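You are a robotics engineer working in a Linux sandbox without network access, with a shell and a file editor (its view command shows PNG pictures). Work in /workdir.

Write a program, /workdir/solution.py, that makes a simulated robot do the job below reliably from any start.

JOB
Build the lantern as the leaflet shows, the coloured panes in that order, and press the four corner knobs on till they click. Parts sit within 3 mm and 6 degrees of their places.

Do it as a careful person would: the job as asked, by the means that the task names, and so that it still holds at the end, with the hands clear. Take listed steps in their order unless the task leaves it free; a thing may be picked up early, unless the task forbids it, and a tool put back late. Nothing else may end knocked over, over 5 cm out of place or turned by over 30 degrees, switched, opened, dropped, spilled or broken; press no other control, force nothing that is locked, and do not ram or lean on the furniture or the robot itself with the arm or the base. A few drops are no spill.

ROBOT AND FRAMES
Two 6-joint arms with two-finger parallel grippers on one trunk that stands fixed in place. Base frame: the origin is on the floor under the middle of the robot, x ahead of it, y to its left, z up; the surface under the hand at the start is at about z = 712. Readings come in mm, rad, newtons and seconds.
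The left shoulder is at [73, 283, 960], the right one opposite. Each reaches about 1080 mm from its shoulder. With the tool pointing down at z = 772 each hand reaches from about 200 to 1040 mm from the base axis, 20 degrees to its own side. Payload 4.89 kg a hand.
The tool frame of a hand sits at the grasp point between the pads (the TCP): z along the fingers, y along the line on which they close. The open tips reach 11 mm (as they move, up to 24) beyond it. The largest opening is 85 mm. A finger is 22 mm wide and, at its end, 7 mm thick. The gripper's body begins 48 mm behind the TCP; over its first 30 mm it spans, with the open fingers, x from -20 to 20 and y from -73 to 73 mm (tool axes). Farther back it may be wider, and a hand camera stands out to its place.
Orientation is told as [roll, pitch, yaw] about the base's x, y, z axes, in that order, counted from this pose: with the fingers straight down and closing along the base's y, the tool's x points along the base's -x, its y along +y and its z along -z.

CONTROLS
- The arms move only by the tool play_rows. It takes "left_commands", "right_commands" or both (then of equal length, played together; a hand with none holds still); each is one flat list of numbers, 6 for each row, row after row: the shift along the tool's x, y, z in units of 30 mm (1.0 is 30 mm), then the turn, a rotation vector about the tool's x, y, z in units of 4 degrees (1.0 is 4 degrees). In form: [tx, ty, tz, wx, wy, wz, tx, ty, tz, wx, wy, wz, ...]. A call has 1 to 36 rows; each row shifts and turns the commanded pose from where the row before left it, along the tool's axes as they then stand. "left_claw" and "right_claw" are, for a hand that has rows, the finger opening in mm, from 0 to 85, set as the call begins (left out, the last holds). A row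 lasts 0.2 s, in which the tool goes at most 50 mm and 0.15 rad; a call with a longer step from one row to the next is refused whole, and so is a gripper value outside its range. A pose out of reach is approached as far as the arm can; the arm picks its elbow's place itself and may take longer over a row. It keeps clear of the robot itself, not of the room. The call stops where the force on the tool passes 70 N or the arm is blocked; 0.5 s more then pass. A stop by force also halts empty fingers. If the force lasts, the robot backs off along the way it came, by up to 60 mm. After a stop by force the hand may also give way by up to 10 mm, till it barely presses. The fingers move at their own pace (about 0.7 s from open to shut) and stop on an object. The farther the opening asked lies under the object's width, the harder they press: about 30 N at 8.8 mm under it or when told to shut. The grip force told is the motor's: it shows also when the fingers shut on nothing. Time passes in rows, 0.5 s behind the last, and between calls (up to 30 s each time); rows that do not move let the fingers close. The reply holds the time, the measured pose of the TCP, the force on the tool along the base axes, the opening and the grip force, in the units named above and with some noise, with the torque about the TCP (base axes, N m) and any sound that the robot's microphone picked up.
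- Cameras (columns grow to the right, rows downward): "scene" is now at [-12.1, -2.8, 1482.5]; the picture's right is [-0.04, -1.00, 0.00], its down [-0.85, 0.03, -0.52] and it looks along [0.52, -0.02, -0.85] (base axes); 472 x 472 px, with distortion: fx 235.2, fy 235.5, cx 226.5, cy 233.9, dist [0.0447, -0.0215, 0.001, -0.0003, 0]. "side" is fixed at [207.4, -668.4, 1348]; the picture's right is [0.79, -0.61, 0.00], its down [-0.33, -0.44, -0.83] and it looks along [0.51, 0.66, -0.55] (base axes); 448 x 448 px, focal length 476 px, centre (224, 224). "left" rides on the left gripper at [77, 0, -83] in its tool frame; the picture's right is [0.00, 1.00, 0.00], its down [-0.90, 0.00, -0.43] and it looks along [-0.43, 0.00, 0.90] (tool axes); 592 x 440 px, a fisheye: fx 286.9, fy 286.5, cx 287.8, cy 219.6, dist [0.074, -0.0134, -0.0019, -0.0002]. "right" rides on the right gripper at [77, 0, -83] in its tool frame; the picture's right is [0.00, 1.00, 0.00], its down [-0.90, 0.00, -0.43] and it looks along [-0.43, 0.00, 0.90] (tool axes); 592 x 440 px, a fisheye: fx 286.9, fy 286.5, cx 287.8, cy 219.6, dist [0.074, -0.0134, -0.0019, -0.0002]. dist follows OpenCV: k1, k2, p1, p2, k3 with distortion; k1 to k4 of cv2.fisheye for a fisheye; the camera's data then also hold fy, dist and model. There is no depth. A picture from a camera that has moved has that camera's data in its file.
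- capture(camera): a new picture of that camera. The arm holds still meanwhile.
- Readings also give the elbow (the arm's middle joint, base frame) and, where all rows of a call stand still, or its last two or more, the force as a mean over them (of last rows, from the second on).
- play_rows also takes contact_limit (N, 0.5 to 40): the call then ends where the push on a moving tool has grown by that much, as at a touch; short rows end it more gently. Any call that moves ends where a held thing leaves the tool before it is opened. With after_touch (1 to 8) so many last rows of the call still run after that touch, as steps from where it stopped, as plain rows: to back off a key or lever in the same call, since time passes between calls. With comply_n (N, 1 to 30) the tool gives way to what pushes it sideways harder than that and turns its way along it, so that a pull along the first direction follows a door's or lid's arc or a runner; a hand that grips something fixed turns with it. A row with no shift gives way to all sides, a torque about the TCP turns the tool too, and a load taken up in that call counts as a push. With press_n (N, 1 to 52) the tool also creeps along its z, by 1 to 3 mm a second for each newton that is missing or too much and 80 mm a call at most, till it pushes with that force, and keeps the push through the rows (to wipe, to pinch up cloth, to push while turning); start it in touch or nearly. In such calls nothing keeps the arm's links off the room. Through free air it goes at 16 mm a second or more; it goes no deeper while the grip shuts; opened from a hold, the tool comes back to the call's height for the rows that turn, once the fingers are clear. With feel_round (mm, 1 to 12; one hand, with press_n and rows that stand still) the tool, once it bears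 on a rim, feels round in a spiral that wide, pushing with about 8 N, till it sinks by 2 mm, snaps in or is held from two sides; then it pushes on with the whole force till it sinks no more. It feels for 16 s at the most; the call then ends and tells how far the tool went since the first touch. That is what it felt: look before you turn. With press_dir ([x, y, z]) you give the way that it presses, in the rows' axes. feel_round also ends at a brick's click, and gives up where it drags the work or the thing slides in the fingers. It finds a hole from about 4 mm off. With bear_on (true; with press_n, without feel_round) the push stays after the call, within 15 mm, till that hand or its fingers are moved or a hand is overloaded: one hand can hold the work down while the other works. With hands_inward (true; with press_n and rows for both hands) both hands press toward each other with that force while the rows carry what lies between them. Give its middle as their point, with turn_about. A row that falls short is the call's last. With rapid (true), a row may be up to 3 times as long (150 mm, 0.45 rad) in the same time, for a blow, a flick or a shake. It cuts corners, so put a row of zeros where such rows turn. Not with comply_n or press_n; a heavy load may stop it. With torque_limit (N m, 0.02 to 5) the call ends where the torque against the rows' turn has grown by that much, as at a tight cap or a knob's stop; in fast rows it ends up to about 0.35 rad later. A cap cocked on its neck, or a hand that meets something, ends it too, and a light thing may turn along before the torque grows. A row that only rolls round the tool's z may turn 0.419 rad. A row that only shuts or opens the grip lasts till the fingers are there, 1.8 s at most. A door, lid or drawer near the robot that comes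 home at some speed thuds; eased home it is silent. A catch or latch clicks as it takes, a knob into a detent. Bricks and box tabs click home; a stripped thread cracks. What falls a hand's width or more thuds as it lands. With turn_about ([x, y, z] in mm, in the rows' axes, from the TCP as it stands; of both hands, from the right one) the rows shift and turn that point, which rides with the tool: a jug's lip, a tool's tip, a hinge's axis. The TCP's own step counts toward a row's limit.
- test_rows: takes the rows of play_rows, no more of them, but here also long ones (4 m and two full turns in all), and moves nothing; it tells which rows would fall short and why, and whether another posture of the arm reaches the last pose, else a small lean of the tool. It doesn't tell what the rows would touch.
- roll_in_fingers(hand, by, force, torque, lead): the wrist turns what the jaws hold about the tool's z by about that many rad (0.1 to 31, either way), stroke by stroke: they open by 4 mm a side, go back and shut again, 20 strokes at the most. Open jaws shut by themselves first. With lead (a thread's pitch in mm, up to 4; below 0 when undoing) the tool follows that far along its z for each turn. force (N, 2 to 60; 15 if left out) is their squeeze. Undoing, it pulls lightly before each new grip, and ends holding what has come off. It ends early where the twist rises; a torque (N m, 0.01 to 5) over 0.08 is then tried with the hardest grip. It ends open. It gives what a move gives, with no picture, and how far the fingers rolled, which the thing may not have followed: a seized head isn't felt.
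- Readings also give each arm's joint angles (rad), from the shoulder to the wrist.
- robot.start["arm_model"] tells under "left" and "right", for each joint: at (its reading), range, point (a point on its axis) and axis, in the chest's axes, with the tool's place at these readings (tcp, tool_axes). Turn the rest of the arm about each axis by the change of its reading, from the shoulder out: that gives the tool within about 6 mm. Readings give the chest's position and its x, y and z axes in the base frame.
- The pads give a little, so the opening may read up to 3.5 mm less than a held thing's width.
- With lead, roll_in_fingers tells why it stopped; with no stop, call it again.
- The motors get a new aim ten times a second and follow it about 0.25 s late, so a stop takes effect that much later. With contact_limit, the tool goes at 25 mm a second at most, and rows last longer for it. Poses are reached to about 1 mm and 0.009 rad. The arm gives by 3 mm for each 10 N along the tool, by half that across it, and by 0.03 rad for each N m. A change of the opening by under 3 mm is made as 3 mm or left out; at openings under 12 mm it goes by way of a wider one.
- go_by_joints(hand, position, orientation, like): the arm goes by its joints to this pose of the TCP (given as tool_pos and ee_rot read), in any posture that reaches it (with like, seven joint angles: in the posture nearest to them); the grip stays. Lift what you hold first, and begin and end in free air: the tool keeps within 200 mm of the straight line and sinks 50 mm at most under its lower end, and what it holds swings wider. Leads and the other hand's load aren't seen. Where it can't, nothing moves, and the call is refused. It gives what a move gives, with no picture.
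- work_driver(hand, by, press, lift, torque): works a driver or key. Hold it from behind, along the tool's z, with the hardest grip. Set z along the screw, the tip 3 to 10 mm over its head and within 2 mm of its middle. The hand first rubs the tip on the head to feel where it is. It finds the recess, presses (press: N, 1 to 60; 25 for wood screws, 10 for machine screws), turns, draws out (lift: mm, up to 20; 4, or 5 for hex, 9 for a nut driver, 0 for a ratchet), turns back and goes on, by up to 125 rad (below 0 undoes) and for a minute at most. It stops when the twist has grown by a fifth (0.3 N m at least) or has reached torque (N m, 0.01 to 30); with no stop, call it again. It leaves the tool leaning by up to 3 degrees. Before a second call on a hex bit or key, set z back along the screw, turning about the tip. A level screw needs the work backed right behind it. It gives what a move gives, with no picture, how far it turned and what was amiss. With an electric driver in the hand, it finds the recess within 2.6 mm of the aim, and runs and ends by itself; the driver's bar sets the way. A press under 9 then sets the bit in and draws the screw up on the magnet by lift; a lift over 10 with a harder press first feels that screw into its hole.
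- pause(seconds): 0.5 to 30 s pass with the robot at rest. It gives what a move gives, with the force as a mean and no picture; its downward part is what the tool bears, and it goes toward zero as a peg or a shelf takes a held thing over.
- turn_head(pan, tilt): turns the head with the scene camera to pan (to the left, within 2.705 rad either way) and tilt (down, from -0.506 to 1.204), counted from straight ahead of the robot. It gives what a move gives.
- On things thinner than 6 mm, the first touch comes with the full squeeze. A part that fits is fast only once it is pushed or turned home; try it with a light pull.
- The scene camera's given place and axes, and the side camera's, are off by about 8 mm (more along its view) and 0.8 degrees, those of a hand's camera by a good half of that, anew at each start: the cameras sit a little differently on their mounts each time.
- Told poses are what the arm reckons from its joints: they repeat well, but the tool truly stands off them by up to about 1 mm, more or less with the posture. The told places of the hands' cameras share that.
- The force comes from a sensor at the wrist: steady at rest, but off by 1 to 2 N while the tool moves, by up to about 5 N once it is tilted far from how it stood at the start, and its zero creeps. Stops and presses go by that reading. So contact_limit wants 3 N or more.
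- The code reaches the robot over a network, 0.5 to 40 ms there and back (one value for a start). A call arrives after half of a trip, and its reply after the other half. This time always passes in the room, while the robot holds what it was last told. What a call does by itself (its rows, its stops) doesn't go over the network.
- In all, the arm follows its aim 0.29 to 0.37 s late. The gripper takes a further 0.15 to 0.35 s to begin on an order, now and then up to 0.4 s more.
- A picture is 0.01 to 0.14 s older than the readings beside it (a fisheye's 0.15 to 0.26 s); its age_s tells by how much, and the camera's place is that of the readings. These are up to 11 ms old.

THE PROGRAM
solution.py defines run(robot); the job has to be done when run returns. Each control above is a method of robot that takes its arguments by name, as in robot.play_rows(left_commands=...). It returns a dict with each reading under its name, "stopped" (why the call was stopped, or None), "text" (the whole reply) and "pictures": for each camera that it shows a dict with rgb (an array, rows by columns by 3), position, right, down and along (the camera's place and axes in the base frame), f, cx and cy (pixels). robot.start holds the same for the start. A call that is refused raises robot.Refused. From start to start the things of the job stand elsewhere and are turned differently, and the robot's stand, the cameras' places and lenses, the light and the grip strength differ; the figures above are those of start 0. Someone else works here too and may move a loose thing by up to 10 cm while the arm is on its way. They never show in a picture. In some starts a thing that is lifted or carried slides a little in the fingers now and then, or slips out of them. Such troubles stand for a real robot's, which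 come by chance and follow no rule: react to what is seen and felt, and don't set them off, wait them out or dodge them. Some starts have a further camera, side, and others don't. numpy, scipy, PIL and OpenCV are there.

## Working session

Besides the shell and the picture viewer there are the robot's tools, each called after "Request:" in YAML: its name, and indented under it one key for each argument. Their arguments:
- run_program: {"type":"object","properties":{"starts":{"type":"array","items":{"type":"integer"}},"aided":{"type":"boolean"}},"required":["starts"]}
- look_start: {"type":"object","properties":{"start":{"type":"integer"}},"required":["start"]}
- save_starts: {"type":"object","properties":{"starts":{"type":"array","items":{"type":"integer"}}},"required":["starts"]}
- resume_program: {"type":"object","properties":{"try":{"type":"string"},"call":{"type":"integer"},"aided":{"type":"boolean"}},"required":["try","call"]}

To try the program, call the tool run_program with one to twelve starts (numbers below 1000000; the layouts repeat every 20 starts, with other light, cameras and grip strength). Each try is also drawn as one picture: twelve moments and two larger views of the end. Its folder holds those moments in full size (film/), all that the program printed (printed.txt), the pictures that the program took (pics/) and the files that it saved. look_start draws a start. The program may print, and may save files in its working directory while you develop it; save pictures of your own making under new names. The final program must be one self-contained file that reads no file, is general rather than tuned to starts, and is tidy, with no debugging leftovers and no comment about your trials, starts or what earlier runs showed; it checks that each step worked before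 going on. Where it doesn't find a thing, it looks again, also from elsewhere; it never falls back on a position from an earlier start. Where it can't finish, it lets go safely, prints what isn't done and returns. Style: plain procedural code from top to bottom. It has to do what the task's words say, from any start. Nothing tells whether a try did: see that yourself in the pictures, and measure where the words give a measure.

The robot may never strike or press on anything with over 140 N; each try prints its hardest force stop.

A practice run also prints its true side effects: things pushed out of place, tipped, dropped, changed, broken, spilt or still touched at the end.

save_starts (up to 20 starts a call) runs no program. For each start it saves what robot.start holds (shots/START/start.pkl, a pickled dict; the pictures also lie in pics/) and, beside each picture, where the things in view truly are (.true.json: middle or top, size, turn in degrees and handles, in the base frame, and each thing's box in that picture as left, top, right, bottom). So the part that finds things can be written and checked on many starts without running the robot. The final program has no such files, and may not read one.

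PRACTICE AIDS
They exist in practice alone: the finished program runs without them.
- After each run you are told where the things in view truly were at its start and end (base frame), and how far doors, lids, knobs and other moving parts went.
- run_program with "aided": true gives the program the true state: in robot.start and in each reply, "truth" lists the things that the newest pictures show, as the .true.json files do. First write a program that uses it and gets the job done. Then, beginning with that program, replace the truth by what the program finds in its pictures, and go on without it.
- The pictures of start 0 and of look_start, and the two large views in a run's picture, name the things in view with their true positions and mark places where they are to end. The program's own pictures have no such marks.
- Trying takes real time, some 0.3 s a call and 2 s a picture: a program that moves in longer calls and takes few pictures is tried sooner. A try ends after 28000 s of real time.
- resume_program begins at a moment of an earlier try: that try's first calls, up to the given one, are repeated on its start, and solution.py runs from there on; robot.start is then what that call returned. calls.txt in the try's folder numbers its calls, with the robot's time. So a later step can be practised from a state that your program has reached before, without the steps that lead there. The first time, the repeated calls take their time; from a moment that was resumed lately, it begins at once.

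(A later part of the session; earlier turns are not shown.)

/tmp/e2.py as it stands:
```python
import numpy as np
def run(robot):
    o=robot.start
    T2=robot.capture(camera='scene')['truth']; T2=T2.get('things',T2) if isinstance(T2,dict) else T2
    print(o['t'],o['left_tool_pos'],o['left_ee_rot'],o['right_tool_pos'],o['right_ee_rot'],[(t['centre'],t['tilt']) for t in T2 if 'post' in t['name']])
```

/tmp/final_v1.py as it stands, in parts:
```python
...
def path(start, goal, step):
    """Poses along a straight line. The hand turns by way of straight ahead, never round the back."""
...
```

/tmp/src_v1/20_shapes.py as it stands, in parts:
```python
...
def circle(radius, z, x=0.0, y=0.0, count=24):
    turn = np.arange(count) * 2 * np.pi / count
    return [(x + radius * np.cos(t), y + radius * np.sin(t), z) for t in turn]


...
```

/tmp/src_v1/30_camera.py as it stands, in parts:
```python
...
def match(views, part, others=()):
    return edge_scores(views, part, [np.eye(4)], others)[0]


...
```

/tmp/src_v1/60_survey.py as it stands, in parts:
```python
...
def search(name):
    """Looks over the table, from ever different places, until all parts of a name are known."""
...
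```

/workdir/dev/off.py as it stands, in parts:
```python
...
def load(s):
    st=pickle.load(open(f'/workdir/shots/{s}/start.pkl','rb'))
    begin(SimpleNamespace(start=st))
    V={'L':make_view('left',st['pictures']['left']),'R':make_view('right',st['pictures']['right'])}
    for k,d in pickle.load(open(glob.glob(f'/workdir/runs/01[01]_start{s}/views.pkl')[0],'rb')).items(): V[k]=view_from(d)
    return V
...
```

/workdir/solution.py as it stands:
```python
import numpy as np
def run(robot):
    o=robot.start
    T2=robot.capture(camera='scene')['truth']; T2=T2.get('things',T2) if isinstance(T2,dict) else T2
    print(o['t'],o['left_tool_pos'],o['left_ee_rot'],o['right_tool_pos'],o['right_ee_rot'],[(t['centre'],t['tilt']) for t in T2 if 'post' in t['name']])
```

```bash
cd /workdir && cat > /tmp/e3.py <<'E'
import numpy as np
def run(robot):
    np.set_printoptions(precision=1,suppress=True,linewidth=200)
    def show(o,tag):
        T=robot.capture(camera='right')['truth']; T=T.get('things',T) if isinstance(T,dict) else T
        s=[(t['centre'],t['tilt']) for t in T if ('post' in t['name'] and t['centre'][0]>630) or 'green' in t['name']]
        print(tag,np.array(o['right_tool_pos']),np.array(o['right_ft_force']),str(o['stopped'])[:8],str(s).replace('.0',''))
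    show(robot.start,'start')
    for i in range(8):
        o=robot.play_rows(right_commands=[0,0,0.1,0,0,0]*(1 if i<2 else 4),contact_limit=8); show(o,i)
E
cp /tmp/e3.py solution.py
```

```text
(no output)
```

Request:
resume_program:
  try: "035_start106"
  call: 212
  aided: true

```text
start 106: the program ran to its end; ended at 358 s after 17 calls; force stops 0; side effects: lantern pane green is still touched; picture: runs/039_start106/film.png
truly, at the start (base frame, mm): grooved lantern post middle [675.0, 280.0, 778.0], turned -90.0 degrees; grooved lantern post middle [675.0, 210.0, 778.0], turned -90.0 degrees; grooved lantern post middle [600.0, 280.0, 778.0], turned 0.0 degrees; grooved lantern post middle [600.0, 210.0, 778.0], turned 0.0 degrees; red resin pane middle [679.0, -355.0, 763.0], turned -90.0 degrees; yellow resin pane middle [609.0, -220.0, 763.0], turned -90.0 degrees; green resin pane middle [679.0, -220.0, 763.0], turned -90.0 degrees; blue resin pane middle [609.0, -355.0, 763.0], turned -90.0 degrees; battery tea light middle [465.0, 53.0, 736.0], turned -89.0 degrees; lantern top frame middle [490.0, -220.0, 730.0], turned -90.0 degrees; copper lantern roof middle [451.0, -369.0, 744.0], turned 28.0 degrees; corner knob middle [607.0, 60.0, 728.0], turned 26.0 degrees; corner knob middle [563.0, 170.0, 728.0], turned -50.0 degrees; corner knob middle [506.0, 138.0, 728.0], turned 140.0 degrees; corner knob middle [482.0, -103.0, 728.0], turned 145.0 degrees; twine roll middle [923.0, -161.0, 1034.0], turned -90.0 degrees
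truly, at the end (base frame, mm): grooved lantern post middle [558.0, -97.0, 782.0], turned -180.0 degrees; grooved lantern post middle [657.0, -110.0, 786.0], turned -91.0 degrees; grooved lantern post middle [653.0, -3.0, 783.0], turned 0.0 degrees; grooved lantern post middle [559.0, -3.0, 782.0], turned 90.0 degrees; red resin pane middle [679.0, -355.0, 763.0], turned -90.0 degrees; yellow resin pane middle [609.0, -220.0, 763.0], turned -90.0 degrees; green resin pane middle [653.0, -50.0, 788.0], turned -90.0 degrees; blue resin pane middle [607.0, -2.0, 779.0], turned 180.0 degrees; battery tea light middle [605.0, -50.0, 747.0], turned -132.0 degrees; lantern top frame middle [490.0, -220.0, 730.0], turned -90.0 degrees; copper lantern roof middle [451.0, -369.0, 744.0], turned 28.0 degrees; corner knob middle [607.0, 60.0, 728.0], turned 26.0 degrees; corner knob middle [563.0, 170.0, 728.0], turned -50.0 degrees; corner knob middle [506.0, 138.0, 728.0], turned 140.0 degrees; corner knob middle [482.0, -103.0, 728.0], turned 145.0 degrees; lantern base middle [605.0, -50.0, 726.0], turned -90.0 degrees
start [652.8 -48.4 899.4] [ 0.3 -0.3 -0.6] None [([657, -105, 787], 10), ([653, -3, 782], 0), ([653, -51, 866], 0)]
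0 [653.  -48.6 895.8] [-0.1 -0.2 -0.3] None [([657, -105, 787], 10), ([653, -3, 782], 0), ([653, -51, 863], 0)]
1 [653.  -48.5 893. ] [-0.4  0.  -0.8] None [([657, -105, 787], 10), ([653, -3, 782], 0), ([653, -51, 859], 0)]
2 [652.8 -48.6 881.1] [-0.1 -0.1 -0.8] None [([657, -105, 787], 10), ([653, -3, 782], 0), ([653, -51, 848], 0)]
3 [652.9 -48.3 869.5] [ 0.1 -0.4 -1.1] None [([657, -105, 787], 10), ([653, -3, 783], 0), ([653, -51, 836], 0)]
4 [653.3 -48.4 857.5] [-0.3 -0.5 -0.5] None [([657, -105, 787], 10), ([653, -3, 783], 0), ([653, -51, 824], 0)]
5 [653.  -48.4 845.2] [-0.4 -0.4 -0.9] None [([657, -105, 787], 10), ([653, -3, 783], 0), ([653, -51, 812], 0)]
6 [652.9 -48.5 833.3] [-0.8 -0.5 -0.7] None [([658, -107, 787], 12), ([653, -3, 782], 0), ([653, -51, 800], 0)]
7 [653.3 -48.  821.4] [-0.5 -0.1 -0.9] None [([657, -110, 786], 14), ([653, -3, 783], 0), ([653, -50, 788], 0)]
```

```bash
cd /workdir && cp /tmp/final_v1.py solution.py; md5sum solution.py; sed -n '/take post/,/take green/p' runs/035_start106/log.txt | grep -E "take|lantern|check" | cut -c1-190; python3 - <<'E'
import glob,os
fs=[os.path.basename(f) for f in sorted(glob.glob('runs/035_start106/pics/*.png')) if not os.path.basename(f).startswith('000')]
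cs=[int(l.split()[0]) for l in open('runs/035_start106/calls.txt') if 'capture' in l]
print([(c,f[:-4]) for c,f in zip(cs,fs) if 80<c<210])
E
```

```text
f457e8f821800dcb1bc7d396dd4607d4  solution.py
[36] take post left 0.2 [599.9 280.1 810.6   0.    0.    0.5] -> [652.4  -2.  813.5   0.1   0.    0.3]
[49]  lantern [-0.06 -0.42  0.29 -0.07 -0.02 -0.04] [604.9 -49.9 732.8   0.    0.    0.2] [0.82]
[51]  lantern [ 0.07  0.13 -0.03  0.01 -0.   -0.02] [605.  -49.8 732.8   0.    0.    0.2] [0.82]
[66]  check post 0.8 [-0.56 -0.45 -0.09  0.08 -0.02  0.41]
[66] take post left 0.3 [675.4 210.2 810.3   0.    0.    0.7] -> [652.7 -97.2 813.7   0.    0.    0.2]
[80]  lantern [-0.8   0.16  0.55  0.    0.09  0.15] [604.2 -49.6 733.4   0.1   0.1   0.3] [0.8, 0.69]
[82]  lantern [ 0.17 -0.05 -0.18 -0.03 -0.04 -0.06] [604.4 -49.7 733.2   0.    0.1   0.3] [0.82, 0.76]
[90]  check post 0.8 [-0.13 -0.27  0.15 -0.04  0.1   0.62]
[90] take post right 0.7 [600.  210.1 810.4   0.    0.    0.3] -> [556.8  -2.5 814.2   0.1  -0.   90.3]
[106]  lantern [ 1.38  0.89 -0.12  0.11 -0.11 -0.16] [605.8 -48.8 733.1   0.1  -0.    0.1] [0.75, 0.71, 0.77]
[108]  lantern [ 0.42  0.03  0.02 -0.04  0.18  0.08] [606.2 -48.8 733.1   0.1   0.2   0.2] [0.74, 0.71, 0.83]
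[117]  check post 0.81 [ 0.25 -0.91 -0.03 -0.07  0.1  -0.71]
[117] take post left 0.2 [675.2 280.2 810.5   0.    0.    0.6] -> [559.1 -96.6 814.1  -0.2   0.1 -89.8]
[131]  lantern [-0.75 -0.25 -0.11 -0.03  0.15 -0.06] [605.4 -49.  733.    0.1   0.3   0.1] [0.76, 0.63, 0.67, 0.24]
[133]  lantern [-0.22 -0.27 -0.05 -0.02 -0.12  0.  ] [605.2 -49.3 732.9   0.    0.2   0.1] [0.76, 0.68, 0.77, 0.25]
[141]  check post 0.6 [-0.28  0.17  0.12  0.59  0.42  0.84]
[141] take light right 0.1 [464.5  53.2 747.8   0.    0.   44.5] -> [605.3 -49.3 758.2   0.    0.2   0.1]
[157]  lantern [ 0.65 -0.05  0.38  0.05 -0.23 -0.24] [605.9 -49.3 733.3   0.1  -0.1  -0.1] [0.62, 0.0, 0.74, 0.78, -0.0]
[159]  lantern [-0.13 -0.21  0.21 -0.09 -0.04 -0.08] [605.7 -49.5 733.5  -0.   -0.1  -0.2] [0.61, 0.0, 0.71, 0.77, 0.0]
[167]  check light 0.84 [-1.   -0.55 -0.37 -0.02  0.06 -0.23]
[167] take blue pane right 1.3 [ 611.1 -354.2  796.8    0.     0.    90.3] -> [605.8  -2.  812.5  -0.   -0.1  -0.2]
[181]  lantern [ 0.59 -0.42 -1.79  0.08  0.15  0.  ] [606.3 -50.  731.7   0.1   0.1  -0.2] [0.7, 0.79, 0.72, 0.71, 0.34, 0.7]
[183]  lantern [ 0.12  0.16  0.17 -0.05 -0.11 -0.08] [606.5 -49.8 731.9   0.   -0.   -0.3] [0.64, 0.91, 0.71, 0.73, 0.35, 0.65]
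[191]  check blue pane 0.91 [ 0.   -0.14  0.11  0.21  0.01 -0.01]
[191] take green pane right 1.1 [ 680.6 -218.8  796.6    0.     0.    89.9] -> [653.9 -50.  810.9  -0.   -0.   89.7]
[(82, '101_left'), (90, '110_left'), (94, '116_right'), (97, '119_right'), (106, '129_right'), (108, '132_right'), (117, '142_right'), (120, '145_left'), (123, '149_left'), (131, '158_left'), (133, '160_left'), (141, '169_left'), (145, '174_right'), (148, '177_right'), (157, '187_right'), (159, '189_right'), (167, '198_right'), (170, '201_right'), (173, '204_right'), (181, '213_right'), (183, '215_right'), (191, '224_right'), (195, '228_right'), (198, '232_right'), (206, '240_right'), (208, '242_right')]
```

```bash
cd /workdir && cat > /tmp/crop.py <<'E'
import cv2,numpy as np,json,sys
def proj(j,P):
    R=np.array([j['right'],j['down'],j['along']]); L=(np.array(P,float)-j['position'])@R.T
    a=np.hypot(L[:,0],L[:,1]); th=np.arctan2(a,L[:,2]); r=th*np.polyval([*j['dist'][::-1],1],th*th)
    return np.c_[j['cx']+j['f']*L[:,0]*r/a,j['cy']+j['fy']*L[:,1]*r/a]
d='runs/035_start106/pics/'
ims=[]
for n in '110_left 129_right 142_right 160_left 169_left 187_right 198_right 201_right 213_right 215_right 224_right 228_right 232_right 240_right 242_right'.split():
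    im=cv2.imread(d+n+'.png'); j=json.load(open(d+n+'.json'))
    p=proj(j,[(652,-97,733),(652,-97,842)]); c=p.mean(0)
    S=2.0; M=np.array([[S,0,160-S*c[0]],[0,S,160-S*c[1]]])
    o=cv2.warpAffine(im,M,(320,320),flags=cv2.INTER_CUBIC)
    for q in p@M[:,:2].T+M[:,2]: cv2.circle(o,tuple(int(v) for v in q),3,(255,255,0),-1)
    cv2.putText(o,n,(4,16),0,0.55,(0,255,255),2); ims.append(o)
cv2.imwrite('/tmp/m.png',np.vstack([np.hstack(ims[i:i+5]) for i in (0,5,10)]))
E
python3 /tmp/crop.py
```

```text
(no output)
```

View /tmp/m.png

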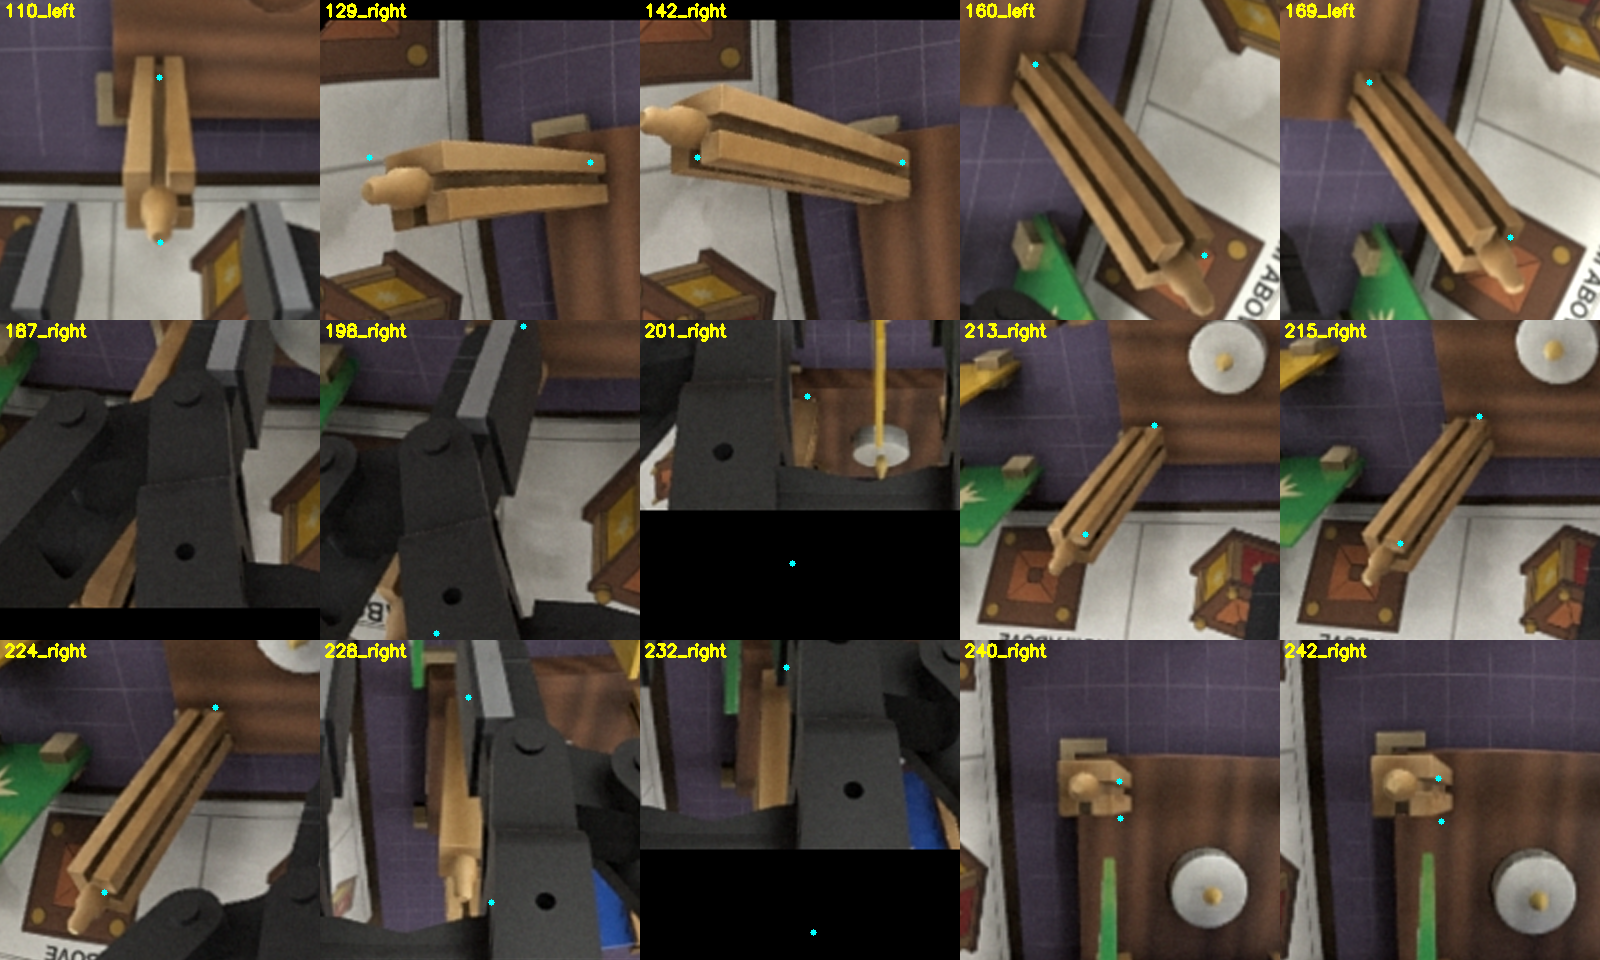

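```bash
cd /workdir && cp /tmp/e2.py solution.py; sed -n 104,118p runs/035_start106/calls.txt | tr '\n' ';'
```

```text
104 181.7 s play_rows;105 182.7 s play_rows;106 182.8 s capture;107 184.6 s play_rows;108 184.6 s capture;109 186.0 s play_rows;110 186.8 s play_rows;111 189.0 s play_rows;112 190.6 s play_rows;113 191.5 s play_rows;114 193.5 s play_rows;115 195.3 s play_rows;116 196.9 s play_rows;117 196.9 s capture;118 202.4 s play_rows;
```

Request:
resume_program:
  try: "035_start106"
  call: 112
  aided: true

```text
start 106: the program ran to its end; ended at 191 s after 1 calls; force stops 0; side effects: lantern post3 is still touched; picture: runs/040_start106/film.png
truly, at the start (base frame, mm): grooved lantern post middle [675.0, 280.0, 778.0], turned -90.0 degrees; grooved lantern post middle [675.0, 210.0, 778.0], turned -90.0 degrees; grooved lantern post middle [600.0, 280.0, 778.0], turned 0.0 degrees; grooved lantern post middle [600.0, 210.0, 778.0], turned 0.0 degrees; red resin pane middle [679.0, -355.0, 763.0], turned -90.0 degrees; yellow resin pane middle [609.0, -220.0, 763.0], turned -90.0 degrees; green resin pane middle [679.0, -220.0, 763.0], turned -90.0 degrees; blue resin pane middle [609.0, -355.0, 763.0], turned -90.0 degrees; battery tea light middle [465.0, 53.0, 736.0], turned -89.0 degrees; lantern top frame middle [490.0, -220.0, 730.0], turned -90.0 degrees; copper lantern roof middle [451.0, -369.0, 744.0], turned 28.0 degrees; corner knob middle [607.0, 60.0, 728.0], turned 26.0 degrees; corner knob middle [563.0, 170.0, 728.0], turned -50.0 degrees; corner knob middle [506.0, 138.0, 728.0], turned 140.0 degrees; corner knob middle [482.0, -103.0, 728.0], turned 145.0 degrees; twine roll middle [923.0, -161.0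, 1034.0], turned -90.0 degrees
truly, at the end (base frame, mm): grooved lantern post middle [675.0, 280.0, 778.0], turned -90.0 degrees; grooved lantern post middle [657.0, -106.0, 787.0], turned -90.0 degrees; grooved lantern post middle [653.0, -3.0, 783.0], turned 0.0 degrees; grooved lantern post middle [559.0, -3.0, 789.0], turned 90.0 degrees; red resin pane middle [679.0, -355.0, 763.0], turned -90.0 degrees; yellow resin pane middle [609.0, -220.0, 763.0], turned -90.0 degrees; green resin pane middle [679.0, -220.0, 763.0], turned -90.0 degrees; blue resin pane middle [609.0, -355.0, 763.0], turned -90.0 degrees; battery tea light middle [465.0, 53.0, 736.0], turned -89.0 degrees; lantern top frame middle [490.0, -220.0, 730.0], turned -90.0 degrees; copper lantern roof middle [451.0, -369.0, 744.0], turned 28.0 degrees; corner knob middle [607.0, 60.0, 728.0], turned 26.0 degrees; corner knob middle [563.0, 170.0, 728.0], turned -50.0 degrees; corner knob middle [506.0, 138.0, 728.0], turned 140.0 degrees; corner knob middle [482.0, -103.0, 728.0], turned 145.0 degrees; lantern project board middle [565.0, -50.0, 724.0], turned -90.0 degrees
190.6 [448.9, 500.5, 998.6] [-0.002, -0.003, 0.004] [558.4, -2.6, 821.7] [-0.009, -0.003, 1.575] [([675.0, 280.0, 778.0], 0), ([657.0, -106.0, 787.0], 10), ([653.0, -3.0, 783.0], 1), ([559.0, -3.0, 789.0], 0)]
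```

```bash
cd /workdir && cat > /tmp/e4.py <<'E'
import numpy as np
def run(robot):
    np.set_printoptions(precision=1,suppress=True,linewidth=200)
    def show(o,tag):
        T=robot.capture(camera='scene')['truth']; T=T.get('things',T) if isinstance(T,dict) else T
        s=[(t['centre'],t['tilt']) for t in T if ('post' in t['name'] and t['centre'][0]>630 and t['centre'][1]<50)]
        print(tag,o['t'],np.array(o['right_tool_pos']),np.array(o['right_ft_force']),o.get('heard'),str(s).replace('.0',''))
    show(robot.start,'start')
    for i in range(2): show(robot.pause(seconds=1.5),'wait')
    for i in range(4):
        o=robot.play_rows(right_commands=[0,0,0.1,0,0,0],contact_limit=5); show(o,i)
E
cp /tmp/e4.py solution.py
```

```text
(no output)
```

Request:
resume_program:
  try: "035_start106"
  call: 106
  aided: true

```text
start 106: the program ran to its end; ended at 190 s after 13 calls; force stops 0; side effects: lantern post3 is still touched; picture: runs/041_start106/film.png
truly, at the start (base frame, mm): grooved lantern post middle [675.0, 280.0, 778.0], turned -90.0 degrees; grooved lantern post middle [675.0, 210.0, 778.0], turned -90.0 degrees; grooved lantern post middle [600.0, 280.0, 778.0], turned 0.0 degrees; grooved lantern post middle [600.0, 210.0, 778.0], turned 0.0 degrees; red resin pane middle [679.0, -355.0, 763.0], turned -90.0 degrees; yellow resin pane middle [609.0, -220.0, 763.0], turned -90.0 degrees; green resin pane middle [679.0, -220.0, 763.0], turned -90.0 degrees; blue resin pane middle [609.0, -355.0, 763.0], turned -90.0 degrees; battery tea light middle [465.0, 53.0, 736.0], turned -89.0 degrees; lantern top frame middle [490.0, -220.0, 730.0], turned -90.0 degrees; copper lantern roof middle [451.0, -369.0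, 744.0], turned 28.0 degrees; corner knob middle [607.0, 60.0, 728.0], turned 26.0 degrees; corner knob middle [563.0, 170.0, 728.0], turned -50.0 degrees; corner knob middle [506.0, 138.0, 728.0], turned 140.0 degrees; corner knob middle [482.0, -103.0, 728.0], turned 145.0 degrees; twine roll middle [923.0, -161.0, 1034.0], turned -90.0 degrees
truly, at the end (base frame, mm): grooved lantern post middle [675.0, 280.0, 778.0], turned -90.0 degrees; grooved lantern post middle [652.0, -97.0, 782.0], turned -90.0 degrees; grooved lantern post middle [652.0, -3.0, 782.0], turned 0.0 degrees; grooved lantern post middle [557.0, -3.0, 814.0], turned 90.0 degrees; red resin pane middle [679.0, -355.0, 763.0], turned -90.0 degrees; yellow resin pane middle [609.0, -220.0, 763.0], turned -90.0 degrees; green resin pane middle [679.0, -220.0, 763.0], turned -90.0 degrees; blue resin pane middle [609.0, -355.0, 763.0], turned -90.0 degrees; battery tea light middle [465.0, 53.0, 736.0], turned -89.0 degrees; lantern top frame middle [490.0, -220.0, 730.0], turned -90.0 degrees; copper lantern roof middle [451.0, -369.0, 744.0], turned 28.0 degrees; corner knob middle [607.0, 60.0, 728.0], turned 26.0 degrees; corner knob middle [563.0, 170.0, 728.0], turned -50.0 degrees; corner knob middle [506.0, 138.0, 728.0], turned 140.0 degrees; corner knob middle [482.0, -103.0, 728.0], turned 145.0 degrees; lantern base middle [605.0, -50.0, 726.0], turned -90.0 degrees
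start 182.8 [556.   -2.8 858.6] [ 0.2  0.2 -0.6] None [([652, -97, 782], 0), ([652, -3, 782], 0)]
wait 184.8 [556.   -2.8 858.7] [-0.1  0.3 -0.4] None [([652, -97, 782], 0), ([652, -3, 782], 0)]
wait 186.9 [556.   -2.8 858.7] [-0.1  0.1 -0.6] None [([652, -97, 782], 0), ([652, -3, 782], 0)]
0 187.7 [556.3  -2.8 855.4] [-0.1  0.2 -0.4] None [([652, -97, 782], 0), ([652, -3, 782], 0)]
1 188.6 [556.2  -2.6 852.5] [-0.4 -0.3 -0.6] None [([652, -97, 782], 0), ([652, -3, 782], 0)]
2 189.4 [557.   -2.7 849.4] [-0.4  0.  -0.8] None [([652, -97, 782], 0), ([652, -3, 782], 0)]
3 190.2 [557.1  -2.7 846.3] [-0.1  0.2 -0.5] None [([652, -97, 782], 0), ([652, -3, 782], 0)]
```

```bash
cd /workdir && cat > /tmp/e5.py <<'E'
import numpy as np
def run(robot):
    np.set_printoptions(precision=1,suppress=True,linewidth=200)
    def show(o,tag):
        T=robot.capture(camera='scene')['truth']; T=T.get('things',T) if isinstance(T,dict) else T
        s=[(t['centre'],t['tilt']) for t in T if ('post' in t['name'] and t['centre'][1]<50) or 'base' in t['name']]
        print(tag,o['t'],np.array(o['right_tool_pos']),np.array(o['right_ft_force']),o.get('heard'),str(o.get('stopped'))[:150],str(s).replace('.0',''))
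    show(robot.start,'start')
    show(robot.play_rows(right_commands=[0,0,0.8/30,0,0,0]*5,contact_limit=9),'push')
E
cp /tmp/e5.py solution.py
```

```text
(no output)
```

Request:
resume_program:
  try: "035_start106"
  call: 111
  aided: true

```text
start 106: the program ran to its end; ended at 191 s after 3 calls; force stops 0; side effects: lantern post3 is still touched; picture: runs/042_start106/film.png
truly, at the start (base frame, mm): grooved lantern post middle [675.0, 280.0, 778.0], turned -90.0 degrees; grooved lantern post middle [675.0, 210.0, 778.0], turned -90.0 degrees; grooved lantern post middle [600.0, 280.0, 778.0], turned 0.0 degrees; grooved lantern post middle [600.0, 210.0, 778.0], turned 0.0 degrees; red resin pane middle [679.0, -355.0, 763.0], turned -90.0 degrees; yellow resin pane middle [609.0, -220.0, 763.0], turned -90.0 degrees; green resin pane middle [679.0, -220.0, 763.0], turned -90.0 degrees; blue resin pane middle [609.0, -355.0, 763.0], turned -90.0 degrees; battery tea light middle [465.0, 53.0, 736.0], turned -89.0 degrees; lantern top frame middle [490.0, -220.0, 730.0], turned -90.0 degrees; copper lantern roof middle [451.0, -369.0, 744.0], turned 28.0 degrees; corner knob middle [607.0, 60.0, 728.0], turned 26.0 degrees; corner knob middle [563.0, 170.0, 728.0], turned -50.0 degrees; corner knob middle [506.0, 138.0, 728.0], turned 140.0 degrees; corner knob middle [482.0, -103.0, 728.0], turned 145.0 degrees; twine roll middle [923.0, -161.0, 1034.0], turned -90.0 degrees
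truly, at the end (base frame, mm): grooved lantern post middle [675.0, 280.0, 778.0], turned -90.0 degrees; grooved lantern post middle [657.0, -106.0, 787.0], turned -90.0 degrees; grooved lantern post middle [653.0, -3.0, 783.0], turned 0.0 degrees; grooved lantern post middle [559.0, -3.0, 789.0], turned 90.0 degrees; red resin pane middle [679.0, -355.0, 763.0], turned -90.0 degrees; yellow resin pane middle [609.0, -220.0, 763.0], turned -90.0 degrees; green resin pane middle [679.0, -220.0, 763.0], turned -90.0 degrees; blue resin pane middle [609.0, -355.0, 763.0], turned -90.0 degrees; battery tea light middle [465.0, 53.0, 736.0], turned -89.0 degrees; lantern top frame middle [490.0, -220.0, 730.0], turned -90.0 degrees; copper lantern roof middle [451.0, -369.0, 744.0], turned 28.0 degrees; corner knob middle [607.0, 60.0, 728.0], turned 26.0 degrees; corner knob middle [563.0, 170.0, 728.0], turned -50.0 degrees; corner knob middle [506.0, 138.0, 728.0], turned 140.0 degrees; corner knob middle [482.0, -103.0, 728.0], turned 145.0 degrees; lantern project board middle [565.0, -50.0, 724.0], turned -90.0 degrees
start 189.0 [558.   -2.5 825.2] [-0.4 -0.6 -0.8] None stopped in row 8 (right hand): the force on the tool changed by as much as was asked; the commanded pose now lies on the row's line, as far along as t [([652, -97, 782], 0), ([652, -3, 782], 0), ([558, -3, 792], 0), ([605, -50, 726], 0)]
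push 190.7 [558.5  -2.8 821.6] [-0.2 -0.1 -0.5] None None [([657, -106, 787], 10), ([653, -3, 783], 1), ([559, -3, 789], 0)]
```

```bash
cd /workdir && cp /tmp/final_v1.py solution.py; awk '/MARK frame/{f=1} f' runs/035_start92/log.txt | grep -vE "lantern|probe" | head -64 | cut -c1-170
```

```text
[302] MARK frame t 487.4 cpu 36
[302] take knob right 0.0 [598.7 182.6 745.1   0.    0.   45.3] -> [705.6 -51.6 859.7   0.2   0.   30.3]
[305]  loose knob [0.75, 0.67] [599.3 182.7 717.9   0.1  -0.1  -0.1] 0.12
[308]  loose knob [0.72, 0.64] [599.3 183.1 717.9   0.1  -0.1  -0.9] 0.13
[311]  gripped 18.5 45.1 [ 0.73 -0.24  0.72] 0.2 0.0
[314] DROPPED knob [669.8  23.3 866.1   0.1   0.1 -10.5] B [658.1 -99. ]
[315]   !! None {'heard': 'thud'}
[316] LOST knob 0.0
[328]   stray knob [696.8 -24.5] [13.  8.] 0.61 [700.8 -25.8 736.  180.   29.  -51.4] 150.96
[328] found knob 0.61 [700.8 -25.8 736.  180.   29.  -51.4]
[328] TRUE knob [697.0, -21.0, 727.0] 105.0 111 EST [697.75 -22.01 727.3 ]
[328]    tilt 150.96
[328] AGAIN knob
[328] NOWAY knob [700.8 -25.8 736.  180.   29.  -51.4]
[328] shove knob left [-15.   0.   0.] [724.8 -15.9 754.2   0.  -15.  -90. ]
[334]   shoved [  0.66 -19.56   1.4   -1.03  -0.18   0.01] [ 0.8 -1.   2.6]
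[350]   stray knob [ 683.4 -174.9] [16.  5.] 0.14 [ 666.8 -166.   742.5    0.    86.    82.2] 85.99
[350]   stray knob [689.1 -16.1] [10.06  8.65] 0.68 [698.2 -26.4 726.5  -0.   86.  130.4] 85.97
[350] found knob 0.68 [698.2 -26.4 726.5  -0.   86.  130.4]
[350] TRUE knob [690.0, -20.0, 727.0] 92.0 108 EST [691.72 -18.8  727.16]
[350]    tilt 85.97
[350] AGAIN knob
[350] NOWAY knob [698.2 -26.4 726.5  -0.   86.  130.4]
[350] shove knob left [-15.   0.   0.] [720.6 -16.4 754.2   0.  -15.  -90. ]
[358]   shoved [ -0.46 -20.58   2.73  -0.83  -0.3   -0.1 ] [ 0.6 -1.9  2.1]
[372]   stray knob [ 729.2 -132.7] [6. 3.] 0.14 [ 724.3 -120.7  843.1    0.    86.   -61.4] 86.02
[372]   stray knob [685.6 -23.6] [14.31  9.04] 0.73 [688.4 -30.9 726.5   0.   86.  110.7] 86.01
[372] found knob 0.73 [688.4 -30.9 726.5   0.   86.  110.7]
[372] TRUE knob [683.0, -22.0, 727.0] 172.0 108 EST [684.88 -21.55 727.24]
[372]    tilt 86.01
[372] AGAIN knob
[372] NOWAY knob [688.4 -30.9 726.5   0.   86.  110.7]
[372] shove knob left [-55.   0.   0.] [712.3 -15.9 754.2   0.  -15.  -90. ]
[380]   shoved [ -0.86 -27.26  -1.61  -1.43  -0.53   0.  ] [-0.9 -0.9  0.6]
[392]   stray knob [674.9 -23.5] [12. 11.] 0.35 [ 667.5  -20.8  738.1 -180.     5.   128.6] 174.96
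[403] found knob 0.56 [671.6 -23.3 718.   -0.   -0.    0.3]
[403] TRUE knob [672.0, -23.0, 727.0] -174.0 108 EST [671.59 -23.34 728.01]
[403]    tilt 0.04
[403] AGAIN knob
[403] take knob left 25.7 [671.5 -10.6 750.5   0.  -16.  -89.7] -> [ 602.  -138.   865.3    0.   -15.8  -44.7]
[407]  loose knob [0.79, 0.74] [672.1 -24.8 718.   -0.   -0.    0.4] 0.02
[410]  loose knob [0.74, 0.66] [672.4 -25.7 718.1   0.   -0.1  -0.7] 0.09
[414]  gripped 17.5 44.1 [-1.2  -0.76  1.72] 0.03 -0.45
[418]  held knob 0.54 [0.54, 0.36] [-0.07  0.16 -0.51  0.03 -0.06 -0.  ]
[420]  held knob 0.51 [0.51, 0.26] [-0.1   0.24 -0.43  0.04 -0.07 -0.  ]
[441]  held knob 0.58 [0.58, 0.4] [-0.13  0.27 -0.28  0.14 -0.05 -0.  ]
[443]  held knob 0.52 [0.52, 0.28] [-0.15  0.33 -0.19  0.24 -0.03 -0.01]
[470]   half [ 0.63  1.48 -1.2 ]
[474]   half [ 0.1  -1.35 -1.2 ]
[478]   half [ 0.34  1.07 -1.2 ]
[483]  seated [-0.99 -0.6  -2.71] [-0.3 -0.9  2.1]
[486]  check knob -0.0 [ 0.07  0.18 -0.12 -0.01  0.01 -0.01]
[488]  check knob 0.0 [-0.18 -0.14 -0.07  0.02 -0.03  0.  ]
[490]  check knob 0.0 [-0.69  0.76  0.13 -0.16 -0.13  0.  ]
[490]  loose knob [0.08, 0.0] [ 606.1 -147.1  835.     0.    -0.    45.2] 0.01
[528]   stray knob [ 674.4 -150.2] [15.  3.] 0.22 [ 676.3 -147.5  752.3 -180.    29.   158.3] 151.0
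[528]   stray knob [ 626.9 -128.8] [4.54 3.83] 0.51 [ 615.2 -123.8  742.5   -0.    86.   -22.8] 86.01
[548] AGAIN knob
[548] take knob right 0.4 [521.9  71.8 744.8   0.    0.   75.9] -> [701.8 -51.5 861.5   0.   -0.2  30.4]
[553]  loose knob [0.74, 0.66] [522.2  71.6 717.9   0.1  -0.1   0.7] 0.11
[556]  loose knob [0.69, 0.61] [522.4  72.  718.    0.1  -0.    0.8] 0.08
[559]  gripped 18.8 45.3 [ 0.98 -0.39  0.95] 0.47 -0.53
[563]  held knob 0.57 [0.57, 0.42] [ 0.37  0.34 -0.68 -0.15 -0.03 -0.  ]
[565]  held knob 0.5 [0.5, 0.35] [ 0.41  0.53 -0.15 -0.15 -0.08  0.  ]
```

```bash
cd /workdir && sed -n 45,98p src/50_find.py; sed -n '/^def ground_under\|^def lantern_top/,$p' src/50_find.py | sed -n 1,215p; sed -n 205,232p src/20_shapes.py
```

```text
def the(name):
    return parts_named(name)[0]


def is_missing(name):
    return len(parts_named(name)) < KIT[name]


def built_parts():
    return [part for part in world.parts if part.built]


def hues_of(view):
    """The picture's colours, measured as in TINTS."""
    if view.hues is None:
        logs = np.log(cv2.GaussianBlur(view.image, (0, 0), 0.9) + 4)
        red, green, blue = logs.transpose(2, 0, 1)
        purple = ((red + blue) / 2 - green > 0.1) & (np.abs(blue - red - 0.06) < 0.2) & (green > 3.5)
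        if purple.sum() > 3000:
            world.board_colour[view.hand] = np.median(logs[purple], axis=0)
        red, green, blue = (logs - world.board_colour.get(view.hand, np.log([94, 82, 100]))).transpose(2, 0, 1)
        view.hues = np.dstack([red - green, blue - green, green]).astype(np.float32)
    return view.hues


def tint(view, name):
    """A mask of the pixels that have a part's colour."""
    if name not in view.tints:
        low, high = np.array(TINTS[name]).T
        view.tints[name] = np.all((hues_of(view) > low) & (hues_of(view) < high), axis=2).astype(np.float32)
    return view.tints[name]


def tint_shares(views, part, moves, others=()):
    """How much of what should be seen of a part has its colour, after each of some moves in its own frame."""
    total, count = np.zeros(len(moves)), 0
    for view in views:
        place, core = place_in(view, part), np.array(LOOKS[part.kind].core, float)
        core = core[in_sight(view, carry(place, core), None, [other for other in others if other is not part])]
        if len(core):
            total += sample(tint(view, part.name), project(view, carry_each(place @ np.array(moves), core))).sum(axis=1)
            count += len(core)
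    return total / max(count, 6)


def tint_share(views, part, others=()):
    return tint_shares(views, part, [np.eye(4)], others)[0]


def evidence(views, part):
    """How surely the pictures show a part at its pose, from edges and colour; about 0.3 and up is there."""
    return match(views, part, world.parts) * min(1.0, tint_share(views, part, world.parts) / 0.45)


def lantern_top():
    """The height of the built frame, of the posts' shoulders once all of them stand, or else of the base."""
    built = Counter(part.kind for part in built_parts())
    return BOARD_Z + BASE_HEIGHT + POST_HEIGHT * (built["post"] == 4) + FRAME_HEIGHT * built["frame"]


def ground_at(points):
    """The height of the table, the board or the lantern under some points: its base, or its top if they are there."""
    heights = np.where(inside_board(points) > 0, BOARD_Z, TABLE_Z)
    for base in parts_named("base"):
        level = lantern_top() if np.mean(points[..., 2]) > UP_HIGH else BOARD_Z + BASE_HEIGHT
        heights = np.where(np.abs(carry(inverse(base.pose), points)[..., :2]).max(axis=-1) < 65, level, heights)
    return heights


def ground_under(part):
    """The height that an upright part stands at; None where it may lean on the board's edge."""
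    on, off = {"light": (6, -24), "roof": (8, -45)}.get(part.kind, (0, -3))
    inside = inside_board(part.pose[:3, 3])
    if off < inside <= on:
        return BOARD_Z if on == 0 else None
    return float(ground_at(part.pose[:3, 3]))


def gap_under(kind, place):
    """How far a part at a pose is above the ground."""
    points = carry(place, part_points(kind))
    return float(np.min(points[:, 2] - ground_at(points)))


def rested(kind, spot, attitude):
    """The pose of a part that rests in some attitude with its middle over a spot."""
    place = pose(spot - carry(attitude, middle_of(kind))) @ attitude
    return shifted(place, z=-gap_under(kind, place))


def laid(kind, spot, heading, tipped, sideways=False):
    """The pose of a part that is tipped towards a heading."""
    facing = pose(yaw=90 if kind == "pane" else 0) @ pose(pitch=90 * sideways)
    return rested(kind, spot, pose(yaw=heading, pitch=tipped) @ facing)


def fallen_poses(kind, spot):
    angles, step = TIPPED[kind]
    return [laid(kind, spot, heading, angle, sideways) for sideways in {False, kind == "pane"}
            for angle in angles for heading in range(0, 360, step)]


def standing_poses(kind, spot):
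    headings = {"post": range(0, 90, 10), "pane": range(0, 180, 6), "roof": range(0, 90, 6)}.get(kind, (0,))
    return [laid(kind, spot, heading, 0, sideways) for sideways in {False, kind == "pane"} for heading in headings]


def similar_poses(part):
    """The attitudes that a part may have where only its place and heading are well known."""
    if part.kind == "pane" and tilt_of(part.pose) < 6:
        return [upright(part.pose) @ pose(roll=lean) for lean in (-2, -1, 0, 1, 2)]
    return turns_of(part.pose, range(0, 90, 6) if part.kind == "roof" else (0,))


def coloured_poses(views, name, starts, reach):
    """Poses that lie well on the pixels of a part's colour: shifted start poses, and others bred from the best."""
    kind, random = name.split()[-1], np.random.default_rng(0)
    middle = pose(middle_of(kind))
    points = random.choice(SHAPES[kind].points[SHAPES[kind].sharp], 50)
    points += 0.08 * (middle_of(kind) - points)
    masks = [np.where(unobstructed(view, starts[0][2, 3]) > 0, tint(view, name), np.float32(0.5)) for view in views]
    maps = [cv2.GaussianBlur(mask, (0, 0), 2) for mask in masks]

    def best_of(places, count):
        spots = carry_each(places, points)
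        scores = sum(sample(image, project(view, spots)).mean(axis=1) for view, image in zip(views, maps))
        return places[np.argsort(-scores)[:count]]

    moves = shifts(spread_of(reach, reach / 6), spread_of(reach, reach / 6), (0, 8, 16))
    best = bred = best_of(np.vstack([best_of(moves @ start, 1) for start in starts]), 80)
    for scale in (1.2, 1, 0.8, 0.6, 0.4, 0.3):
        steps = scale * random.normal(size=(100, 6)) * (5, 5, 5, 0.15, 0.15, 0.15)
        changes = np.array([small_move(step) for step in steps])
        trials = (bred @ middle)[:, None] @ changes @ inverse(middle)
        winners = [best_of(np.vstack([family, [parent]]), 2) for parent, family in zip(bred, trials)]
        bred = best_of(np.vstack(winners), 60)
    return [*best, *bred[:40]]


def refine(views, part):
    """Fits a part that is about at its pose, and rests it on the ground where it should; returns the evidence."""
    if has_fallen(part):
        for spans, slack in (((5, 4, 3, 2), 2), ((3, 2, 2), 0.4)):
            if part.kind in ROUND:
                part.pose = part.pose @ pose(yaw=np.degrees(np.arctan2(-part.pose[2, 1], -part.pose[2, 0])))
            points = carry(part.pose, part_points(part.kind))
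            pivot = inverse(part.pose) @ pose(points[points[:, 2].argmin()] if slack < 1 else points.mean(axis=0))
            gap = gap_under(part.kind, part.pose)
            grounded = slack < 1 and gap < 3
            tilt = 0.3 if part.kind == "knob" else 8
            spread = (5, 5, slack if grounded else 2, tilt, tilt, 8)
            fit(views, [loose([part], spread, shifted(part.pose, z=-gap * grounded), pivot)], world.parts, spans)
        return evidence(views, part)
    tilt = {"light": 12, "roof": 8, "frame": 4, "knob": 3, "pane": 2}.get(part.kind, 1)
    fit(views, [loose([part], (5, 5, 2, tilt, tilt, 5))], world.parts)
    level = at_height(upright(part.pose), (ground_under(part) or 0) + LOOKS[part.kind].foot)
    if part.kind not in ("base", "frame") and tilt_of(part.pose) < 8 and abs(level[2, 3] - part.pose[2, 3]) < 7.5:
        tilt = {"roof": 4, "pane": 2}.get(part.kind, 0.5)
        fit(views, [loose([part], (5, 5, 0.3, tilt, tilt, 5), level)], world.parts, spans=(3, 2, 2))
    return evidence(views, part)


def home_in(views, part, starts, reach, lifts=(0,)):
    """Finds a part that lies within some reach of one of some poses; returns the evidence."""
    step = max(1.5, reach / 9)
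    moves = shifts(spread_of(reach, step), spread_of(reach, step), lifts)
    guesses, results = [], []
    for start in starts:
        guesses.append((best_pose(views, part, [start], inverse(start) @ moves @ start, world.parts, 0.3), part.pose))
    for _, part.pose in sorted(guesses, key=lambda guess: -guess[0])[:3 + len(starts) // 20]:
        results.append((refine(views, part), part.pose))
    score, part.pose = max(results, key=lambda result: result[0])
    return score


def home_in_any_way_up(views, part, reach):
    """Finds which way up a round part lies. Shine and shade mislead, so each picture's hues count once more."""
    spot = centre_of(part)[:3, 3]
    hues = [SimpleNamespace(**{**vars(view), "image": 80 * hues_of(view)[..., [1, 1, 1]], "flow": None})
            for view in views]
    return home_in(views + hues, part, fallen_poses(part.kind, spot) + standing_poses(part.kind, spot), reach)


def depth_in(part, other):
    """How deep a part reaches into another."""
    points = carry(inverse(other.pose) @ part.pose, part_points(part.kind))
    return max(-np.min(np.max(points @ piece.planes[:, :3].T + piece.planes[:, 3], axis=1))
               for piece in SHAPES[other.kind].solids)


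def is_taken(part):
    """Whether a part's middle lies in, right beside or under a known one, or a fallen part runs through the lantern."""
    if has_fallen(part) and any(max(depth_in(part, other), depth_in(other, part)) > 4.2 for other in built_parts()):
        return True
    middle = carry(part.pose, np.mean(LOOKS[part.kind].core, axis=0))
    margin = 0 if has_fallen(part) else 3
    return any(hidden(middle[None], middle + (0, 0, 300), SHAPES[other.kind].solids, other.pose, margin)[0]
               for other in world.parts if other.kind not in ("base", "rails") and not other.hand)


def free_holders(kind):
    return [holder for holder in parts_named(HOLDERS[kind]) if all(part.holder is not holder for part in world.parts)]


def holder_of(part):
    """The stand, rack, rails or stops that an upright part rests in; None if all of them are known to be elsewhere."""
    holders = parts_named(HOLDERS[part.kind])
    holder = next((holder for holder in holders if apart(holder.pose, part.pose) < 8 and tilt_of(part.pose) < 8), None)
    if holder is None and len(holders) < sum(count for name, count in KIT.items() if name.endswith(part.kind)):
        yaw = yaw_of(the("base").pose if part.kind == "frame" else part.pose)
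        holder = new_part(HOLDERS[part.kind], at_height(pose(part.pose[:3, 3], yaw), BOARD_Z + LOOKS[part.kind].foot))
        world.parts.append(holder)
    return holder


def adopt(found, least):
    """Adds the best supported of some parts to the known ones, as long as the kit has more of them."""
    for score, part in sorted(found, key=lambda item: -item[0]):
        if score > least and not is_taken(part) and is_missing(part.name):
            if part.kind in HOLDERS and not has_fallen(part):
                part.holder = holder_of(part)
                if part.holder is None and part.kind != "frame" and score < 0.46:
                    continue
            note('found', part.name, round(score, 2), P(part.pose))
            world.parts.append(part)


def candidates(views, name, area):
    """Parts of a name that seem to stand upright in an area, each with its evidence."""
    kind = name.split()[-1]
    foot, heights, share, size, core = LOOKS[kind]
    fitting = [patch for patch in patches(views, name, heights, area, share) if 0.3 < 2 * patch[1][0] / size < 3.2]
    found = []
    for place, half in fitting[:12]:
        yaw = yaw_of(place) if kind == "pane" else wrap(yaw_of(place if kind in ("base", "frame") else area[0]), 90)
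        part = new_part(name, pose(place[:3, 3] + (0, 0, foot), yaw))
        near = [view for view in views if in_sight(view, carry(part.pose, core)).mean() > 0.4]
        near = sorted(near, key=lambda view: np.linalg.norm(eye(view)[:3, 3] - part.pose[:3, 3]))[:3]
        if near:
            reach, lifts = min(8 + abs(half[0] - size / 2), 26), (0,) if kind in HOLDERS else (-6, -3, 0)
            found.append((home_in(near, part, similar_poses(part), reach, lifts), part))
    return found


def stray_patches(views, name, area):
    """Patches of a part's colour and about its size that no known part explains, also on top of the lantern."""
    kind, chosen = name.split()[-1], []
    length = np.ptp(part_points(kind), axis=0).max()
    layers = [(lantern_top() + 12 - BOARD_Z, (the("base").pose, np.array([110, 110])), 1)] * (lantern_top() > UP_HIGH)
    layers += [(10, area, 3)] + [(45, area, 2)] * (kind in ("post", "pane"))
    for height, layer, count in layers:
        found = [(shifted(place, z=height), half) for place, half in patches(views, name, (height,), layer, 0.5)
                 if 0.15 < 2 * half[0] / length < 2 and 2 * half[1] > 5]
        chosen += sorted(found, key=lambda patch: inside_board(patch[0][:3, 3]) < 0)[:count]
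    return sorted(chosen, key=lambda patch: inside_board(patch[0][:3, 3]) < 0)


def twisted_poses(part):
    """A part's pose turned about its middle: round the vertical, round its own axis, end for end or in its plane."""
    middle, level = pose(middle_of(part.kind)), centre_of(part)
    poses = [place @ inverse(level) @ part.pose for place in turns_of(level, spread_of(45, 3))]
    if part.kind == "pane":
        return poses + [part.pose @ middle @ pose(pitch=turn) @ inverse(middle) for turn in spread_of(90, 4)]
    if part.kind == "post":
        poses += turns_of(part.pose @ middle @ pose(roll=180) @ inverse(middle), range(0, 360, 10))
    return poses + turns_of(part.pose, range(0, 360, 10) if part.kind in ("post", "frame", "roof") else ())


def find_close(views, name, area):
                           grasp=None, holder=None, built=False, studied=False)


def centre_of(part):
    return pose(carry(part.pose, middle_of(part.kind)))


def has_fallen(part):
    return tilt_of(part.pose) > 30 and part.kind != "frame"


def fingertip(width):
    """How far the tips reach beyond the grasp point at an opening."""
    return np.sqrt(57.15 ** 2 - (min(width, 85) / 2 - 5) ** 2) - 32.1


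def gripper_solids(width):
    """Corner points of the pads, links and palm in the tool frame."""
    tip, inner = fingertip(width), width / 2
    pad = block((-11, 11), (inner, inner + 7), (tip,)) + block((-11, 11), (inner, inner + 13), (tip - 7, tip - 37))
    link = (block((-14, 14), (inner + 2.5, inner + 30), (tip - 44, tip - 54))
            + block((-14, 14), (inner + 2.5, inner + 14), (tip - 36,))
            + block((-20, 20), (inner + 6, inner + 24), (tip - 48,))
            + block((-20, 20), (6, 64 + width / 9), (-62, -82)))
    fingers = [np.array(piece) * (1, side, 1) for piece in (pad, link) for side in (1, -1)]
    return fingers + [np.array(block((-20, 20), (-40, 40), (-54, -90)))]
```

```bash
cd /workdir && python3 - <<'E'
import re,glob,collections
H=collections.defaultdict(collections.Counter); W=collections.Counter(); runs=0
for f in sorted(glob.glob('runs/0[1-3]*_start*/log.txt')):
    kind=None; runs+=1
    for l in open(f):
        m=re.match(r'\[(\d+)\] +(\S+) ?(.*)',l)
        if not m: continue
        c,k,r=m.groups()
        if k=='take': kind=re.split(' left| right',r)[0].split()[-1]; n=0; w=None; first=True
        if k=='gripped' and kind: w=float(r.split()[0])
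        if k=='probe' and kind: n+=1
        if k=='check' and kind and first and kind!='knob':
            first=False
            if float(re.search(r'-?\d\.\d+',r).group(0))>0.4: H[kind][n]+=1
        if k=='!!' and 'snap' in r and kind=='knob' and first: first=False; H[kind][n]+=1; W[w]+=1
print(runs)
for k,v in H.items(): print(k,sorted(v.items()))
print(sorted(W.items(),key=lambda x:x[0] or 0))
E
grep -n "^KIT\|^TENON\|^POST_HEIGHT\|^PEG\|^CORNER\|^HOLDERS" -A1 src/*.py | cut -c1-170; grep -n "^LOOKS" -A9 src/50_find.py | cut -c1-150
```

```text
65
post [(1, 134), (2, 28), (3, 6), (4, 4), (5, 4), (6, 1), (10, 2), (12, 2), (13, 2), (14, 1)]
light [(1, 45)]
pane [(1, 137), (2, 8), (3, 6), (4, 1), (6, 1)]
frame [(1, 34), (2, 1), (3, 2)]
knob [(1, 122), (2, 3), (5, 1), (8, 1), (15, 1)]
roof [(1, 24)]
[(18.2, 3), (18.3, 5), (18.4, 17), (18.5, 17), (18.7, 27), (18.8, 28), (18.9, 31)]
src/20_shapes.py:66:CORNER = 47.5                   # mortises, pegs and holes lie this far from the lantern's axis in x and y
src/20_shapes.py:67:CORNERS = [(CORNER, CORNER), (-CORNER, CORNER), (-CORNER, -CORNER), (CORNER, -CORNER)]
src/20_shapes.py-68-BASE_HEIGHT = 16.0
src/20_shapes.py:69:TENON = 11.0
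src/20_shapes.py:70:POST_HEIGHT = 92.0
src/20_shapes.py:71:PEG = [(4.5, 92.0), (4.5, 98.5), (2.9, 101.7), (2.9, 107.2), (2.3, 108.0)]
src/20_shapes.py-72-PANE_HEIGHT = 90.0
--
src/20_shapes.py:173:HOLDERS = {"post": "stand", "pane": "rack", "frame": "rails", "base": "stops"}
src/20_shapes.py-174-
--
src/50_find.py:35:KIT = {"base": 1, "frame": 1, "blue pane": 1, "green pane": 1, "yellow pane": 1, "red pane": 1,
src/50_find.py-36-       "post": 4, "roof": 1, "light": 1, "knob": 4}
21:LOOKS = {
22-    "base": Looks(16, (16,), 0.6, 130, block((-36, -26, 26, 36), (-36, -18, 0, 18, 36), (0,))),
23-    "frame": Looks(8, (17,), 0.5, 120, square(36, 9) + square(54, 9) + circle(40, 9, count=12)),
24-    "post": Looks(12, (22, 34, 50, 80), 0.8, 18, block((-5, 5), (-5, 5), (15, 30, 45, 60, 75, 88))),
25-    "pane": Looks(0, (25, 75), 0.6, 85, block((-34, 34), (0,), (30, 55, 80)) + block(range(-39, 40, 6), (0,), (90,))),
26-    "roof": Looks(6, (14, 20), 0.5, 66, circle(26, 7, count=12) + circle(18, 14, count=12)),
27-    "light": Looks(0, (10, 17), 0.5, 38, circle(13, 17, count=12) + circle(10, 12, count=6)),
28-    "knob": Looks(0, (6, 12), 0.4, 17, circle(5, 11, count=8) + circle(3, 14, count=4)),
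29-}
30-
```

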